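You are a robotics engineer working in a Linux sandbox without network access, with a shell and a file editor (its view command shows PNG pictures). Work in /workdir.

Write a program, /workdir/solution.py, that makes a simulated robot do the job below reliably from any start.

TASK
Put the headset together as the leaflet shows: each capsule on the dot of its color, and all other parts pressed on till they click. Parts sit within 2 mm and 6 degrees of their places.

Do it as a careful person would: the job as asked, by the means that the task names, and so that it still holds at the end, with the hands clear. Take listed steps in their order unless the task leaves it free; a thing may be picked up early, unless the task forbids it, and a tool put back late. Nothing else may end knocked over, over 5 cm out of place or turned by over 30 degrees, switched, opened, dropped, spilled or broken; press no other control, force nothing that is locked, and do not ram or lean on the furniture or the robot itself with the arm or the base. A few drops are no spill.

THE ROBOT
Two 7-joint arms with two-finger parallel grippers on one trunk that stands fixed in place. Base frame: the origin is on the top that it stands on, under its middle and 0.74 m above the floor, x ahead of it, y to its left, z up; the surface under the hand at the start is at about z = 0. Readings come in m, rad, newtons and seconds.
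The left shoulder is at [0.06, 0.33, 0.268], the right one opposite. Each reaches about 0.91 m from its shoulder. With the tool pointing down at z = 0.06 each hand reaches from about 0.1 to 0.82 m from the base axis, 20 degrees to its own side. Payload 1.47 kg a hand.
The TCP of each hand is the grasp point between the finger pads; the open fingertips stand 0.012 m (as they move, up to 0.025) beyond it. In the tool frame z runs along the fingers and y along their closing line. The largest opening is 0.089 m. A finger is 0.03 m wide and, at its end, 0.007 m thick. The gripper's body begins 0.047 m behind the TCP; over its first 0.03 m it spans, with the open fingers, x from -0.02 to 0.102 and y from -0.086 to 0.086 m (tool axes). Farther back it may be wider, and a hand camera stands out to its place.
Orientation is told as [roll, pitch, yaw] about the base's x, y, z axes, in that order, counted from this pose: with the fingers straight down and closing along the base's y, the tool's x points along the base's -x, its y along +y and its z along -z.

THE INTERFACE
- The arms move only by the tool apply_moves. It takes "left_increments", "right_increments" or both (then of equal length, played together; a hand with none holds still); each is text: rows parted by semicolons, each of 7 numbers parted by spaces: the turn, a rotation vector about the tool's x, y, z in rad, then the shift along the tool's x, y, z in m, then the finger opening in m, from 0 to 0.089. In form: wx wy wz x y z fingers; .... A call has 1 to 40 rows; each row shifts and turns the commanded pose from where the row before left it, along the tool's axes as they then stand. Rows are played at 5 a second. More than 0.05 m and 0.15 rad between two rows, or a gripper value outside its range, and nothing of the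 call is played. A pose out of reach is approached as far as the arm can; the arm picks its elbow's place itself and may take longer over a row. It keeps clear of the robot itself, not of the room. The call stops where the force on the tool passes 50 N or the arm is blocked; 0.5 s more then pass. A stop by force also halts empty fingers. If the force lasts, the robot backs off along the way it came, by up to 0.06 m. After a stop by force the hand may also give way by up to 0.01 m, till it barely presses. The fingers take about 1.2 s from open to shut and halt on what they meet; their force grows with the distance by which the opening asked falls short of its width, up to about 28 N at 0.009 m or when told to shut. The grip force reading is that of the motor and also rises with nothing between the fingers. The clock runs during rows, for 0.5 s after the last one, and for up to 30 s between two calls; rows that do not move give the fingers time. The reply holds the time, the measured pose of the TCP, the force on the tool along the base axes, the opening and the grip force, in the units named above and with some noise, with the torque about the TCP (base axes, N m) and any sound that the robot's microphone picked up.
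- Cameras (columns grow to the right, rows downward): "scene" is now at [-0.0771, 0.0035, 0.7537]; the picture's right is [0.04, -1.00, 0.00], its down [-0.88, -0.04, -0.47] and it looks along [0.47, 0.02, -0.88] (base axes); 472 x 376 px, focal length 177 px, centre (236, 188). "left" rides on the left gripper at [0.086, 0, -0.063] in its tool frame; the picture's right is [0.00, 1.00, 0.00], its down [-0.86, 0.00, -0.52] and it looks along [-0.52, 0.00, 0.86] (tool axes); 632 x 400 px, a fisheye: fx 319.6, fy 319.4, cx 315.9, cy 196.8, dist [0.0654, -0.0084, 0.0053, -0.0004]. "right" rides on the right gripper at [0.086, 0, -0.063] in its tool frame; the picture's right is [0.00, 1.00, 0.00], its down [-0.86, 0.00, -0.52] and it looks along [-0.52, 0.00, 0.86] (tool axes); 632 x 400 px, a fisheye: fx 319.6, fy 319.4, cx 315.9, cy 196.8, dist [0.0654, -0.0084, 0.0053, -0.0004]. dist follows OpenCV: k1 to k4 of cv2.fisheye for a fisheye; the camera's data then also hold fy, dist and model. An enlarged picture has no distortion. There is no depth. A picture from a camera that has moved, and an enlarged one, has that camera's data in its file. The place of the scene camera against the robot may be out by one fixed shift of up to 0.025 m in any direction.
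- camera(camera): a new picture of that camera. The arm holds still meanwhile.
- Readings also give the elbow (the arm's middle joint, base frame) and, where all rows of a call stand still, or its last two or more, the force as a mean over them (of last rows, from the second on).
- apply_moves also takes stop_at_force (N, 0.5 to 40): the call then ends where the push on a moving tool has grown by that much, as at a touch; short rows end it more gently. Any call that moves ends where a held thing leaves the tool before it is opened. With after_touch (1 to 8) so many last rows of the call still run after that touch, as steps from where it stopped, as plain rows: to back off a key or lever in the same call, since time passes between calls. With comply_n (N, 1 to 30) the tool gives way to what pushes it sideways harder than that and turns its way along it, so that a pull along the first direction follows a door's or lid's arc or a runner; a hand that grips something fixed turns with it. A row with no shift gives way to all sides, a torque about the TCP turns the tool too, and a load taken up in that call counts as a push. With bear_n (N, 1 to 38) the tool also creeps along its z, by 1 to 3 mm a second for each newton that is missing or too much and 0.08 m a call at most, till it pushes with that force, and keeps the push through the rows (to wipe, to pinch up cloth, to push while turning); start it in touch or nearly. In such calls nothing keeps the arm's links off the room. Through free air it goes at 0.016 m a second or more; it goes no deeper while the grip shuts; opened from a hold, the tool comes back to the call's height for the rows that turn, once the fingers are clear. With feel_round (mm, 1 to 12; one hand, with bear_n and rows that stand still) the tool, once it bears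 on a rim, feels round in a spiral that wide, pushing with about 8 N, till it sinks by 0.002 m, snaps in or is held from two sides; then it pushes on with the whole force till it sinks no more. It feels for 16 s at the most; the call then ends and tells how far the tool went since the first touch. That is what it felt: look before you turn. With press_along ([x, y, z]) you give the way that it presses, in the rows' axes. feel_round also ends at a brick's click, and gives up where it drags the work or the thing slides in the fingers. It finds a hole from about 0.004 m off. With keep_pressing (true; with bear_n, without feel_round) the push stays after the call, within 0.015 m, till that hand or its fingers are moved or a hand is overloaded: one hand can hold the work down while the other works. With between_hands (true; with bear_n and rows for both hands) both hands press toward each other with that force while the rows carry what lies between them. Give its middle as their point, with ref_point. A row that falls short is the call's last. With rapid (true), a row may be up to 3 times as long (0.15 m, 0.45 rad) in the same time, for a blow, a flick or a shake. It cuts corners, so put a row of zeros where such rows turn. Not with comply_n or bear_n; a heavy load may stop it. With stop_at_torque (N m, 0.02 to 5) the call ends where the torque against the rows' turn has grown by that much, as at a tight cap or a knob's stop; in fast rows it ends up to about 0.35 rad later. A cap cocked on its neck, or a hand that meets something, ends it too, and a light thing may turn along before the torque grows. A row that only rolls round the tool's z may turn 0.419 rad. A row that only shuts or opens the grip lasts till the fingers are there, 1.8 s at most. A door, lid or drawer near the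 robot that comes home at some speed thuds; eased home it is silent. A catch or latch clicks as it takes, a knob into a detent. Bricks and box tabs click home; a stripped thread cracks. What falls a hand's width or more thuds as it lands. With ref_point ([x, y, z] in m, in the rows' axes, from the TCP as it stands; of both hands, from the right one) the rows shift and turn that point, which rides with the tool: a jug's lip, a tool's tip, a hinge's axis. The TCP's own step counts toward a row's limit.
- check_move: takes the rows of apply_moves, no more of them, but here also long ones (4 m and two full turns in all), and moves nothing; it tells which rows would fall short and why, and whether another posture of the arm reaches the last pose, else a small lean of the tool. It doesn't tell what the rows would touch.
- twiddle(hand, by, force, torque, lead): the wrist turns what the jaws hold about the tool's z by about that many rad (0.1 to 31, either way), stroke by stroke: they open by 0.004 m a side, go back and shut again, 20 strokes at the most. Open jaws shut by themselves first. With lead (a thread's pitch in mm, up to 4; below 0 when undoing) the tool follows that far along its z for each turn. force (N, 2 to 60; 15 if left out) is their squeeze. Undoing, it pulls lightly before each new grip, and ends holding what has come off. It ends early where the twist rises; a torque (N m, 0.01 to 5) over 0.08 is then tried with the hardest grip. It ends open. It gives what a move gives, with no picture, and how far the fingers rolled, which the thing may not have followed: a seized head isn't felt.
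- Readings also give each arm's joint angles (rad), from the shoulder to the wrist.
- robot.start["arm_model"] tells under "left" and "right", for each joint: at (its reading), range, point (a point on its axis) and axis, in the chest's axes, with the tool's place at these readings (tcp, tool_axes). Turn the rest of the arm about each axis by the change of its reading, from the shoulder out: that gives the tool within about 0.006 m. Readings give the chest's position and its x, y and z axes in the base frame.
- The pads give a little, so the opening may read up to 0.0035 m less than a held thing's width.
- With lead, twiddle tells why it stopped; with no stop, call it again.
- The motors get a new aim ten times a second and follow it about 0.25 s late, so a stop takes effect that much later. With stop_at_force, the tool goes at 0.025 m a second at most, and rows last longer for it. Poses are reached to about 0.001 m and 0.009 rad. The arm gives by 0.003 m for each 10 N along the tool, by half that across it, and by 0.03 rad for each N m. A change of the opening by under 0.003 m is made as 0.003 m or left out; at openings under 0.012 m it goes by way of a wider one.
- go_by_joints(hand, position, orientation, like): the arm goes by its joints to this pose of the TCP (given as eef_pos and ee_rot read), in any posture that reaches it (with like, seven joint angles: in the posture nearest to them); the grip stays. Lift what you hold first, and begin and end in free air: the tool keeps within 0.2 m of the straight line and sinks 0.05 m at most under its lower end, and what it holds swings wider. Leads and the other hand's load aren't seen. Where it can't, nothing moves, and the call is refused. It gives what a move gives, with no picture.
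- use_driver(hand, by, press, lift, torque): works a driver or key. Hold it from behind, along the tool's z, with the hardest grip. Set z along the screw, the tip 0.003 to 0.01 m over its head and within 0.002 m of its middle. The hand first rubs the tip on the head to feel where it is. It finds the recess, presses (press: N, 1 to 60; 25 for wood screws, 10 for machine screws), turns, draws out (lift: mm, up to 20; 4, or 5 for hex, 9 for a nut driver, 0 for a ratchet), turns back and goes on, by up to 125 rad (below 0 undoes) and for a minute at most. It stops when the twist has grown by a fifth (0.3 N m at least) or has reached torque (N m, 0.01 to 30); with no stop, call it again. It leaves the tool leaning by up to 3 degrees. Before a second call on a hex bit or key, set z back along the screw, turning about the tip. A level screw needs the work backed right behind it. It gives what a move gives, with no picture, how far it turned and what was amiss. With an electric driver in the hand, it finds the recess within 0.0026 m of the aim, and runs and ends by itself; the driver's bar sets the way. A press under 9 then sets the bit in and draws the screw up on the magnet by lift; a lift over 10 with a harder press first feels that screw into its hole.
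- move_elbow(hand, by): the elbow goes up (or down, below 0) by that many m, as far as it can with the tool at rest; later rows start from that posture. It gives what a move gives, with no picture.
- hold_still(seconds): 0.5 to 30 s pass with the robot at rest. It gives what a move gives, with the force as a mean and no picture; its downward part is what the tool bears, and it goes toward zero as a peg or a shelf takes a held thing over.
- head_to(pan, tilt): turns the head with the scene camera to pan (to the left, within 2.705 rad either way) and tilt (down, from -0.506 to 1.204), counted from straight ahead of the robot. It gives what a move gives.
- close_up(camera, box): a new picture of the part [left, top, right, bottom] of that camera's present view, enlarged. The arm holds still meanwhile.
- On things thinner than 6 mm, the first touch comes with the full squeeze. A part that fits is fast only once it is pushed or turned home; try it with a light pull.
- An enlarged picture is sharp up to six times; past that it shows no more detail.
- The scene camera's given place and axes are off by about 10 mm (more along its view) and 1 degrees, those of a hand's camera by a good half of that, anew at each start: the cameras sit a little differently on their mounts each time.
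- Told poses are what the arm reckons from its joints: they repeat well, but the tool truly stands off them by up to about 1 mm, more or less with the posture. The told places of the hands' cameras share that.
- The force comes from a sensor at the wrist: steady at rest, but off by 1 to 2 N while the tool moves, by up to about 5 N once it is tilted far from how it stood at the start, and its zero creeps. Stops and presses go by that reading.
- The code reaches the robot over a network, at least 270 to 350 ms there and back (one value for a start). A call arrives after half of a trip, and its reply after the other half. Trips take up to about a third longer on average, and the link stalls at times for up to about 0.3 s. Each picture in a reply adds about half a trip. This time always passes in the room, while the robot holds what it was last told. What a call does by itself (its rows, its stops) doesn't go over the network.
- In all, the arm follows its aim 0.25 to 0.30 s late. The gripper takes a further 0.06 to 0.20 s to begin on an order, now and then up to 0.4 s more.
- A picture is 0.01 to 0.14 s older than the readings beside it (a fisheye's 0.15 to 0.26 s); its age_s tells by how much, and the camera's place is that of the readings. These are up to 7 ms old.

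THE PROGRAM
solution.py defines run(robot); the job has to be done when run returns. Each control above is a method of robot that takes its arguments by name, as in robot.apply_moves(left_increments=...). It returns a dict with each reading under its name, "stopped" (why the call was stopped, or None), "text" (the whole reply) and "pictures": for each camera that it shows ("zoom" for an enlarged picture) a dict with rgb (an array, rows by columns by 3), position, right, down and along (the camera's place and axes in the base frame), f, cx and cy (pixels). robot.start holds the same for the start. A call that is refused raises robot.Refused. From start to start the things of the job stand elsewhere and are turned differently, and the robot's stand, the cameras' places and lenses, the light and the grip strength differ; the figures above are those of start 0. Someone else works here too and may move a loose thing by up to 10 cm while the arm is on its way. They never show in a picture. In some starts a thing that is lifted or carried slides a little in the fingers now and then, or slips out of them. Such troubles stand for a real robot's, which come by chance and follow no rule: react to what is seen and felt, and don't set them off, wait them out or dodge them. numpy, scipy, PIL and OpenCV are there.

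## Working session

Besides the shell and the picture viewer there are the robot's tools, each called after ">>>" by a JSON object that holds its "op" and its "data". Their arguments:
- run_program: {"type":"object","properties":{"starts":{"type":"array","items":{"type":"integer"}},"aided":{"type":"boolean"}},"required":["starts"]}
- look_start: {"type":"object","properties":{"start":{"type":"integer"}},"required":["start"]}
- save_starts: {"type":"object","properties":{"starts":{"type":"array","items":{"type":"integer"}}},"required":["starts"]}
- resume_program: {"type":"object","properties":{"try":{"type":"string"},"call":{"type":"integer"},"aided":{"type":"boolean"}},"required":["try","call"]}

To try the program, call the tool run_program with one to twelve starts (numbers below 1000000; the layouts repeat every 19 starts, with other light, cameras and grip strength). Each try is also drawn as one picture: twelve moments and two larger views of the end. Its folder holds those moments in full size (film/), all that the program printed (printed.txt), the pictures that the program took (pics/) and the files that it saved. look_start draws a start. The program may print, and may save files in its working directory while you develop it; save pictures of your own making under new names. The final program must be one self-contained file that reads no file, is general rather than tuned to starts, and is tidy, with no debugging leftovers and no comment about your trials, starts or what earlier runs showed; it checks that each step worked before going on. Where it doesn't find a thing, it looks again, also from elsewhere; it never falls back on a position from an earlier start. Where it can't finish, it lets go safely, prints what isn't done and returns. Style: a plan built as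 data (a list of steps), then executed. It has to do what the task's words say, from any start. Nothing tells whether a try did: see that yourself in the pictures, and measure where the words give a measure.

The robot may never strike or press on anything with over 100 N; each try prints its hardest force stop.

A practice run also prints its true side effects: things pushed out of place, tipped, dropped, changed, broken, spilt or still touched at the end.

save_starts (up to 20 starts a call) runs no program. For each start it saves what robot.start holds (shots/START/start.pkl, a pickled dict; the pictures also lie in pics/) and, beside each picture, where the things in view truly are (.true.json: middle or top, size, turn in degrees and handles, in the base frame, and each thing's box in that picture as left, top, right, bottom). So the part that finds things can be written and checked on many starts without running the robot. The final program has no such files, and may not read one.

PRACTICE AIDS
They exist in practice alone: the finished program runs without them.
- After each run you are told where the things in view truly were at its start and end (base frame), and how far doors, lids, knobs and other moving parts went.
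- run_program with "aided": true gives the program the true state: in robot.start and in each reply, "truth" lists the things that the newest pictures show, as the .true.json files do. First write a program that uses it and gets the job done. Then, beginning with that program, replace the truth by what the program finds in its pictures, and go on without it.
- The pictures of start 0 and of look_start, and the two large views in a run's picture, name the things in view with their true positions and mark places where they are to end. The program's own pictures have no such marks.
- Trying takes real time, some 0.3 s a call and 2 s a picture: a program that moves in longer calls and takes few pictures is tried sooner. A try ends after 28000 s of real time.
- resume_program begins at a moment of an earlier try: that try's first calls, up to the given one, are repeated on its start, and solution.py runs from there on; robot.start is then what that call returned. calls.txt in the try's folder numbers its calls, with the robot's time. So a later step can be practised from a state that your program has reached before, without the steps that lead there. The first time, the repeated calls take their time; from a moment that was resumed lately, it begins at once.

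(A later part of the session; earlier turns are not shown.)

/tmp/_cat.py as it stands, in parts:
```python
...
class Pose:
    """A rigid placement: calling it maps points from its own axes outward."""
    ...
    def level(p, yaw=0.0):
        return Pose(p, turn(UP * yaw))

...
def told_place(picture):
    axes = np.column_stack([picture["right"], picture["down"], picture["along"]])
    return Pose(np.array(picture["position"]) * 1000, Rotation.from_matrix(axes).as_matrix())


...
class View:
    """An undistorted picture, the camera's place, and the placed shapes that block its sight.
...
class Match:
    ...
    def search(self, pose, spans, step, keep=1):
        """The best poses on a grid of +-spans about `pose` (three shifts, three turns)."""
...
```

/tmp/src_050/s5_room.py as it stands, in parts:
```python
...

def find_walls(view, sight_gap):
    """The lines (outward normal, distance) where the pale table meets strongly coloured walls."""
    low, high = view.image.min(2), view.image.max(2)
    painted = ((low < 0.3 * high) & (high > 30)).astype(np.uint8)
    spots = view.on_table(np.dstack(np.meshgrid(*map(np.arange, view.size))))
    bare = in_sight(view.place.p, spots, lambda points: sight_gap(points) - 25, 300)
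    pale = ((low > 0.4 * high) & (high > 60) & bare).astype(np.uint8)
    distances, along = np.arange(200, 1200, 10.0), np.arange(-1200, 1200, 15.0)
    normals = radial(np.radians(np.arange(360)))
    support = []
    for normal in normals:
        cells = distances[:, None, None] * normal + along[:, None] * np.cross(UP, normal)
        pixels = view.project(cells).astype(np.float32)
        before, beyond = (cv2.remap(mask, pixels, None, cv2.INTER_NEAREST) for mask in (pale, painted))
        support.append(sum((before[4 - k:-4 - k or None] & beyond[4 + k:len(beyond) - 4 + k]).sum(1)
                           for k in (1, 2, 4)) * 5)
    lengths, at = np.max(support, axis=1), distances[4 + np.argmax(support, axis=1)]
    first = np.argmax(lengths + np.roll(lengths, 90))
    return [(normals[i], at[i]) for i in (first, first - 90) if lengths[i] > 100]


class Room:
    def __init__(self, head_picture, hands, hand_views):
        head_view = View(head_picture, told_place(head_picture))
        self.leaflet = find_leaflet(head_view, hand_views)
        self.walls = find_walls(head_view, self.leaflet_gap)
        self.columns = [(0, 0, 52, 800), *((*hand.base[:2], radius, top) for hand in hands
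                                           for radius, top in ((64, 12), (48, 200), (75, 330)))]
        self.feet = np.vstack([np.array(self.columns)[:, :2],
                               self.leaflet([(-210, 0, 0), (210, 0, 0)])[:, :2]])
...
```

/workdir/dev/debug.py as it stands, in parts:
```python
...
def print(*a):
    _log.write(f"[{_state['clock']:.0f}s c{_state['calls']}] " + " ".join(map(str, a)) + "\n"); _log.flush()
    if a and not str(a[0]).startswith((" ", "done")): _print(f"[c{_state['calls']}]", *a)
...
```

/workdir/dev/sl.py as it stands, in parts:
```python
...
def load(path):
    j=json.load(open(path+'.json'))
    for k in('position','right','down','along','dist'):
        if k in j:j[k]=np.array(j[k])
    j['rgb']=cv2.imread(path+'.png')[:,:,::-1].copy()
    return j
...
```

View /tmp/a.png

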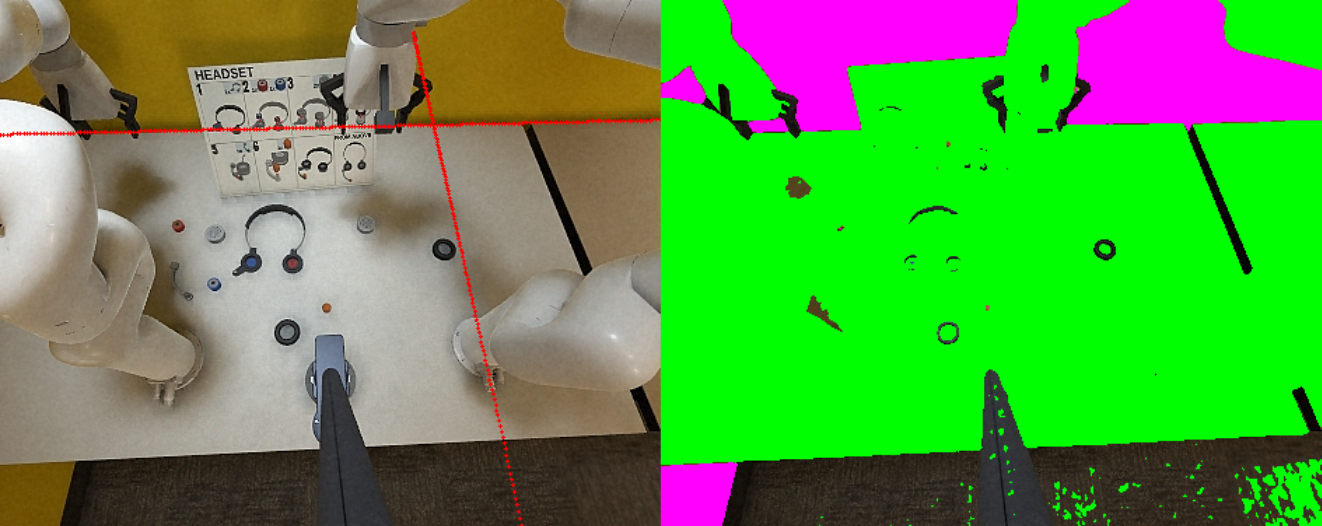

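```bash
cd /workdir/dev; head -c 700 layouts.py; echo; cat > /tmp/t10.py <<'E'
from sl import *
import re,sys,inspect,os
cv2.setNumThreads(1)
src=open('/workdir/src/s5_room.py').read()
i=src.index('def find_walls'); j=src.index('class Room')
code=src[i:j].replace('def find_walls','def supports').split('    lengths, at')[0]+'    return np.array(support), distances[4:-4], normals\n'
exec(code)
bases=np.array([(60,330,0),(60,-330,0)])
def pickw(S,d,N):
    lengths,at=S.max(1),d[S.argmax(1)]; first=np.argmax(lengths+np.roll(lengths,90))
    return [(int(i%360),int(at[i]),int(lengths[i]),int(at[i]-(bases@N[i]).max())) for i in (first,first-90) if lengths[i]>100]
runs={}
for f in sorted(glob.glob('/workdir/runs/0[3-5]*_start*/pics/000_scene.png')): runs[int(re.search(r'start(\d+)',f)[1])]=f
leaf={}
for s in range(19):
    t=json.load(open(glob.glob(f'/workdir/shots/{s}/pics/*scene*.true.json')[0])); t=t if isinstance(t,list) else t.get('things',t)
    t=[x for x in t if 'leaflet' in json.dumps(x)][0]
    if s==0 and sys.argv[1]=='0': print(t)
    m=np.array(t['middle'])*1000; a=np.radians([v for k,v in t.items() if 'turn' in k][0])
    leaf[s]=Pose.level([m[0],m[1],0],a)*Pose([0,-102,0])
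for s,f in sorted(runs.items())[int(sys.argv[1])::2]:
    p=load(f[:-4]); room=Room.__new__(Room); room.leaflet=leaf[s%19]
    S,d,N=supports(View(p,told_place(p)),room.leaflet_gap)
    old=pickw(S,d,N); new=pickw(S*(d>(N@bases.T).max(1)[:,None]+150),d,N)
    print(s%19,s,old,'' if old==new else f'CHANGED {new}',flush=True)
E
(PYTHONPATH=.:$PYTHONPATH timeout 150 python /tmp/t10.py 0 > /tmp/o0 2>&1 & PYTHONPATH=.:$PYTHONPATH timeout 150 python /tmp/t10.py 1 > /tmp/o1 2>&1; wait); cat /tmp/o0 /tmp/o1 | sort -n | tr -d ' ' | cut -c1-150
```

```text
import json,numpy as np
def layout(s):
    seen={}
    for c in ('scene','left','right'):
        for t in json.load(open(f'/workdir/shots/{s}/pics/000_{c}.true.json'))['things']:
            seen.setdefault((t['name'],tuple(t['centre'])),t)
    return list(seen.values())
if __name__=='__main__':
    import matplotlib; matplotlib.use('Agg')
    import matplotlib.pyplot as plt

~^^^^^^^^^^
~^^^^^^^^^^
m=np.array(t['middle'])*1000;a=np.radians([vfork,vint.items()if'turn'ink][0])
m=np.array(t['middle'])*1000;a=np.radians([vfork,vint.items()if'turn'ink][0])
File"/tmp/t10.py",line19,in<module>
File"/tmp/t10.py",line19,in<module>
KeyError:'middle'
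KeyError:'middle'
Traceback(mostrecentcalllast):
Traceback(mostrecentcalllast):
{'name':'headsetleaflet','centre':[0.622,0.022,0.133],'size':[0.42,0.193,0.265],'yaw':-90.0,'tilt':0,'foot_top_z':[0.0,0.265],'box':[196,90,286,155]}
```

```bash
cd /workdir/dev; sed -i "s/t\['middle'\]/t['centre']/; s/\[v for k,v in t.items() if 'turn' in k\]\[0\]/t['yaw']/; /print(t)/d" /tmp/t10.py; (PYTHONPATH=.:$PYTHONPATH timeout 150 python /tmp/t10.py 0 > /tmp/o0 2>&1 & PYTHONPATH=.:$PYTHONPATH timeout 150 python /tmp/t10.py 1 > /tmp/o1 2>&1; wait); cat /tmp/o0 /tmp/o1 | sort -n | sed 's/, /,/g' | cut -c1-150
```

```text
0 304 [(89,690,550,359),(359,770,755,704)] 
0 323 [(89,710,620,379),(359,780,770,714)] 
0 38 [(90,710,545,380),(0,830,655,770)] 
0 57 [(91,700,595,371),(1,840,635,774)] 
0 76 [(89,730,600,399),(359,830,795,764)] 
1 134 [(46,1150,300,870),(316,550,570,277)] 
1 153 [(315,540,550,264)] 
1 172 [(46,1090,705,810),(316,560,605,287)] 
1 20 [(46,1120,645,840),(316,510,430,237)] 
1 305 [(46,1140,810,860),(316,540,655,267)] 
1 324 [(46,1150,235,870),(316,540,570,267)] 
1 343 [(46,1120,495,840),(316,570,615,297)] 
1 39 [(44,1150,495,877),(314,530,495,250)] 
1 58 [(46,1150,460,870),(316,510,655,237)] 
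1 77 [(314,560,650,280)] 
1 96 [(45,1140,650,864),(315,570,690,294)] 
2 306 [(90,820,575,490),(0,750,870,690)] 
2 325 [(1,730,1030,664),(271,340,195,9)] CHANGED [(1,730,1030,664)]
2 40 [(91,770,645,441),(1,750,1150,684)] 
2 59 [(89,790,565,459),(359,760,725,694)] 
2 97 [(89,780,725,449),(359,750,1110,684)] 
3 136 [(89,750,425,419),(359,800,940,734)] 
3 307 [(91,670,605,341),(1,780,975,714)] 
3 326 [(88,690,530,358),(358,790,565,718)] 
3 41 [(89,710,635,379),(359,770,1010,704)] 
3 60 [(89,730,565,399),(359,820,835,754)] 
3 98 [(91,650,535,321),(1,780,900,714)] 
4 308 [(90,680,645,350),(0,710,935,650)] 
4 327 [(89,740,585,409),(359,700,1030,634)] 
4 42 [(90,680,655,350),(0,720,690,660)] 
4 61 [(90,690,625,360),(0,670,1015,610)] 
5 100 [(89,590,630,259),(359,770,775,704)] 
5 119 [(89,610,630,279),(359,810,620,744)] 
5 138 [(90,610,560,280),(0,780,570,720)] 
5 309 [(90,600,590,270),(0,800,755,740)] 
5 328 [(91,600,630,271),(1,790,595,724)] 
5 43 [(89,610,590,279),(359,790,1175,724)] 
5 62 [(90,570,435,240),(0,790,630,730)] 
5 81 [(91,550,475,221),(1,730,960,664)] 
6 101 [(92,770,585,442),(2,810,870,738)] 
6 310 [(89,830,600,499),(359,790,895,724)] 
6 329 [(90,800,615,470),(0,770,1010,710)] 
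6 44 [(89,800,655,469),(359,780,1105,714)] 
6 63 [(91,780,515,451),(1,790,1115,724)] 
7 102 [(89,690,615,359),(359,760,880,694)] 
7 121 [(90,680,595,350),(0,800,720,740)] 
7 311 [(91,680,635,351),(1,790,700,724)] 
7 330 [(90,740,595,410),(0,810,580,750)] 
7 45 [(90,660,655,330),(0,830,665,770)] 
7 64 [(90,680,575,350),(0,760,815,700)] 
8 103 [(90,760,675,430),(0,700,1100,640)] 
8 141 [(90,760,665,430),(0,690,1260,630)] 
8 312 [(89,710,635,379),(359,680,850,614)] 
8 46 [(89,810,445,479),(359,730,920,664)] 
8 65 [(91,730,640,401),(1,710,995,644)] 
9 104 [(89,680,620,349),(359,690,1150,624)] 
9 161 [(90,690,270,360),(0,720,880,660)] 
9 313 [(89,690,565,359),(359,710,995,644)] 
9 332 [(90,670,535,340),(0,680,825,620)] 
9 47 [(90,680,630,350),(0,680,785,620)] 
9 66 [(90,720,615,390),(0,700,845,640)] 
9 85 [(90,680,555,350),(0,650,680,590)] 
10 105 [(89,740,565,409),(359,720,1155,654)] 
10 181 [(88,700,480,368),(358,680,1130,608)] 
10 314 [(90,690,650,360),(0,690,1185,630)] 
10 333 [(91,690,525,361),(1,710,1185,644)] 
10 48 [(90,740,600,410),(0,700,1215,640)] 
10 67 [(89,690,565,359),(359,680,1010,614)] 
11 201 [(89,900,655,569),(359,800,685,734)] 
11 315 [(90,880,615,550),(0,800,765,740)] 
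11 49 [(89,820,525,489),(359,780,870,714)] 
11 68 [(91,830,630,501),(1,780,625,714)] 
12 107 [(45,1120,625,844),(315,600,485,324)] 
12 126 [(43,1090,620,821),(313,570,535,287)] 
12 145 [(45,1060,485,784),(315,550,485,274)] 
12 164 [(46,1060,600,780),(316,600,530,327)] 
12 221 [(46,1150,525,870),(316,640,290,367)] 
12 316 [(44,1080,735,807),(314,580,390,300)] 
12 335 [(44,1110,660,837),(314,580,420,300)] 
12 50 [(44,1130,550,857),(314,590,475,310)] 
12 69 [(45,1120,670,844),(315,590,545,314)] 
13 108 [(90,650,570,320),(0,750,825,690)] 
13 127 [(91,650,590,321),(1,810,865,744)] 
13 241 [(90,620,565,290),(0,800,760,740)] 
13 317 [(89,690,505,359),(359,800,985,734)] 
13 51 [(89,670,605,339),(359,810,915,744)] 
13 70 [(91,610,565,281),(1,750,925,684)] 
14 318 [(90,770,665,440),(0,760,580,700)] 
14 52 [(89,810,575,479),(359,780,590,714)] 
14 71 [(91,780,550,451),(1,770,850,704)] 
15 300 [(91,760,660,431),(1,790,500,724)] 
15 319 [(89,820,640,489),(359,790,790,724)] 
15 53 [(90,820,540,490),(0,810,635,750)] 
15 72 [(90,790,560,460),(0,820,760,760)] 
16 301 [(90,720,570,390),(0,800,600,740)] 
16 320 [(89,690,590,359),(359,790,910,724)] 
16 54 [(91,700,635,371),(1,800,1010,734)] 
16 73 [(89,740,550,409),(359,820,635,754)] 
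17 302 [(91,690,645,361),(1,750,745,684)] 
17 321 [(89,680,640,349),(359,720,900,654)] 
17 55 [(90,670,630,340),(0,770,660,710)] 
17 74 [(90,690,570,360),(0,730,845,670)] 
18 113 [(90,610,545,280),(0,810,710,750)] 
18 303 [(88,600,580,268),(358,790,710,718)] 
18 322 [(89,580,575,249),(359,790,780,724)] 
18 341 [(91,590,605,261),(1,780,760,714)] 
18 75 [(89,630,575,299),(359,810,835,744)] 
18 94 [(91,570,545,241),(1,810,660,744)] 
```

```bash
cd /workdir; cat build.sh; cmp solution.py runs/050_start312/solution.py && echo same; grep -n "find_walls" -r src; sed -n 1,140p src/s5_room.py
```

```text
#!/bin/bash
cd /workdir
if [ "$1" = final ]; then cat src/s*.py > solution.py; else cat src/s*.py dev/debug.py $@ > solution.py; fi
python3 -m pyflakes solution.py 2>/dev/null; python3 -c "import ast;ast.parse(open('solution.py').read())"; wc -l solution.py
same
src/s5_room.py:35:def find_walls(view, sight_gap):
src/s5_room.py:60:        self.walls = find_walls(head_view, self.leaflet_gap)
# ----------------------------------------------------------------------------
# What stands in the way: the walls, the leaflet on its stand, and the robot's own columns
# ----------------------------------------------------------------------------

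LEAFLET_SLOPE = math.radians(60)


def leaflet_shape():
    """The sheet's border and the lines between its panels, from the middle of its foot."""
    sheet, shape = Pose(R=turn([LEAFLET_SLOPE, 0, 0])), Shape()
    lines = [[(x, 0, 0), (x, 306 if abs(x) > 200 else 277, 0)] for x in (-210, -101, 0, 101, 210)]
    lines += [[(-210, y, 0), (210, y, 0)] for y in (9, 143, 277, 306)]
    for line in lines:
        shape.line(*sheet(line), sheet.R[:, 2], sheet.R[:, 2], gap=8)
    return shape


def find_leaflet(head_view, hand_views):
    shape = leaflet_shape()
    rough = Match(*((view, shape) for view in (head_view, *hand_views)), lever=200)
    fine = Match(*((view, shape) for view in hand_views), lever=200)

    def support(pose):
        """How many of its edges the pictures bear out, each camera being allowed its own error."""
        fits = [Match((view, shape), lever=200).locate(
            pose, [error] * 3 + [0, 0, 0.03], [10] * 3 + [0.02] * 3, step=5, tries=1)
            for view, error in zip((head_view, *hand_views), (35, 15, 15))]
        return sum((fit.quality - 0.2) * fit.count for fit in fits)

    guesses = rough.search(Pose.level([470, 0, 0], -np.pi / 2), [340, 560, 0, 0, 0, 1.4], 16, keep=12)
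    return max((fine.locate(guess, [16, 16, 0, 0, 0, 0.08], [10, 10, 0, 0, 0, 0.05], step=5, tries=1).pose
                for guess in guesses), key=support)


def find_walls(view, sight_gap):
    """The lines (outward normal, distance) where the pale table meets strongly coloured walls."""
    low, high = view.image.min(2), view.image.max(2)
    painted = ((low < 0.3 * high) & (high > 30)).astype(np.uint8)
    spots = view.on_table(np.dstack(np.meshgrid(*map(np.arange, view.size))))
    bare = in_sight(view.place.p, spots, lambda points: sight_gap(points) - 25, 300)
    pale = ((low > 0.4 * high) & (high > 60) & bare).astype(np.uint8)
    distances, along = np.arange(200, 1200, 10.0), np.arange(-1200, 1200, 15.0)
    normals = radial(np.radians(np.arange(360)))
    support = []
    for normal in normals:
        cells = distances[:, None, None] * normal + along[:, None] * np.cross(UP, normal)
        pixels = view.project(cells).astype(np.float32)
        before, beyond = (cv2.remap(mask, pixels, None, cv2.INTER_NEAREST) for mask in (pale, painted))
        support.append(sum((before[4 - k:-4 - k or None] & beyond[4 + k:len(beyond) - 4 + k]).sum(1)
                           for k in (1, 2, 4)) * 5)
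    lengths, at = np.max(support, axis=1), distances[4 + np.argmax(support, axis=1)]
    first = np.argmax(lengths + np.roll(lengths, 90))
    return [(normals[i], at[i]) for i in (first, first - 90) if lengths[i] > 100]


class Room:
    def __init__(self, head_picture, hands, hand_views):
        head_view = View(head_picture, told_place(head_picture))
        self.leaflet = find_leaflet(head_view, hand_views)
        self.walls = find_walls(head_view, self.leaflet_gap)
        self.columns = [(0, 0, 52, 800), *((*hand.base[:2], radius, top) for hand in hands
                                           for radius, top in ((64, 12), (48, 200), (75, 330)))]
        self.feet = np.vstack([np.array(self.columns)[:, :2],
                               self.leaflet([(-210, 0, 0), (210, 0, 0)])[:, :2]])

    def wall_gap(self, points):
        gaps = [distance - 45 - points @ normal for normal, distance in self.walls]
        return np.min([np.full(points.shape[:-1], 1000.0), *gaps], axis=0)

    def leaflet_gap(self, points):
        x, y, z = np.moveaxis(self.leaflet.inverse()(points), -1, 0)
        in_front = z * math.cos(LEAFLET_SLOPE) - y * math.sin(LEAFLET_SLOPE)
        return np.max([abs(x) - 210, in_front, y - 195, z - 267], axis=0) - 6

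    def column_gap(self, points):
        return post_gap(points, self.columns)

    def sight_gap(self, points):
        return np.minimum(self.leaflet_gap(points), self.column_gap(points))

    def clearance(self, posts):
        """How far a thing's posts stand from all of it."""
        feet = posts[:, :3] * [1, 1, 0]
        return np.min(np.minimum(self.sight_gap(feet), self.wall_gap(feet) + 45) - posts[:, 2])

    def gaps(self, hand, pose, points):
        """The room that a hand's points and its arm leave to the leaflet, the walls and the robot,
        and that which is left to the walls if the elbow swings out."""
        wrist, elbow = pose(WRIST)[:2], self.wall_gap(hand.elbows(pose))
        mast = segment_gap(np.zeros(2), hand.base[:2], wrist) - 70
        shoulder = np.linalg.norm(wrist - hand.base[:2] * [1, -1]) - 210
        return (self.leaflet_gap(points).min(), min(self.wall_gap(points).min(), elbow[0] - 60),
                min(self.column_gap(points).min(), mast, shoulder), elbow.min() - 90)
```

```bash
cd /workdir; wc -l solution.py; grep -nE "^(import|from) " solution.py; echo ---; grep -nE "truth|open\(|pickle|imwrite|\.save|debug|TODO|start [0-9]|trial|earlier run" solution.py; echo ---; grep -n "print(" solution.py; echo ---; awk 'length>110' solution.py | wc -l; for d in runs/050_* runs/051_*; do cmp -s solution.py $d/solution.py && s=same || s=DIFF; echo "$d $s | $(tail -n 1 $d/printed.txt | cut -c1-110)"; done
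```

```text
1910 solution.py
7:import contextlib
8:import copy
9:import functools
10:import itertools
11:import math
12:from collections import namedtuple
14:import cv2
15:import numpy as np
16:from scipy.spatial.transform import Rotation
---
---
1904:            print("done:", step)
1906:            print(f"setback at {step}: {setback}")
1908:        print("not done:", "; ".join(map(str, job.left_to_do())))
---
0
runs/050_start312 same | done: withdraw
runs/050_start313 same | done: withdraw
runs/050_start314 same | done: withdraw
runs/050_start315 same | done: withdraw
runs/050_start316 same | done: withdraw
runs/050_start317 same | done: withdraw
runs/050_start318 same | done: withdraw
runs/050_start319 same | done: withdraw
runs/050_start320 same | done: withdraw
runs/050_start321 same | done: withdraw
runs/050_start322 same | done: withdraw
runs/050_start323 same | done: withdraw
runs/051_start324 same | done: withdraw
runs/051_start325 same | not done: cushion onto the red dot; boom onto the peg; foam onto the pin; withdraw
runs/051_start326 same | done: withdraw
runs/051_start327 same | done: withdraw
runs/051_start328 same | done: withdraw
runs/051_start329 same | done: withdraw
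runs/051_start330 same | done: withdraw
runs/051_start332 same | done: withdraw
runs/051_start333 same | done: withdraw
runs/051_start335 same | done: withdraw
runs/051_start341 same | done: withdraw
runs/051_start343 same | done: withdraw
```

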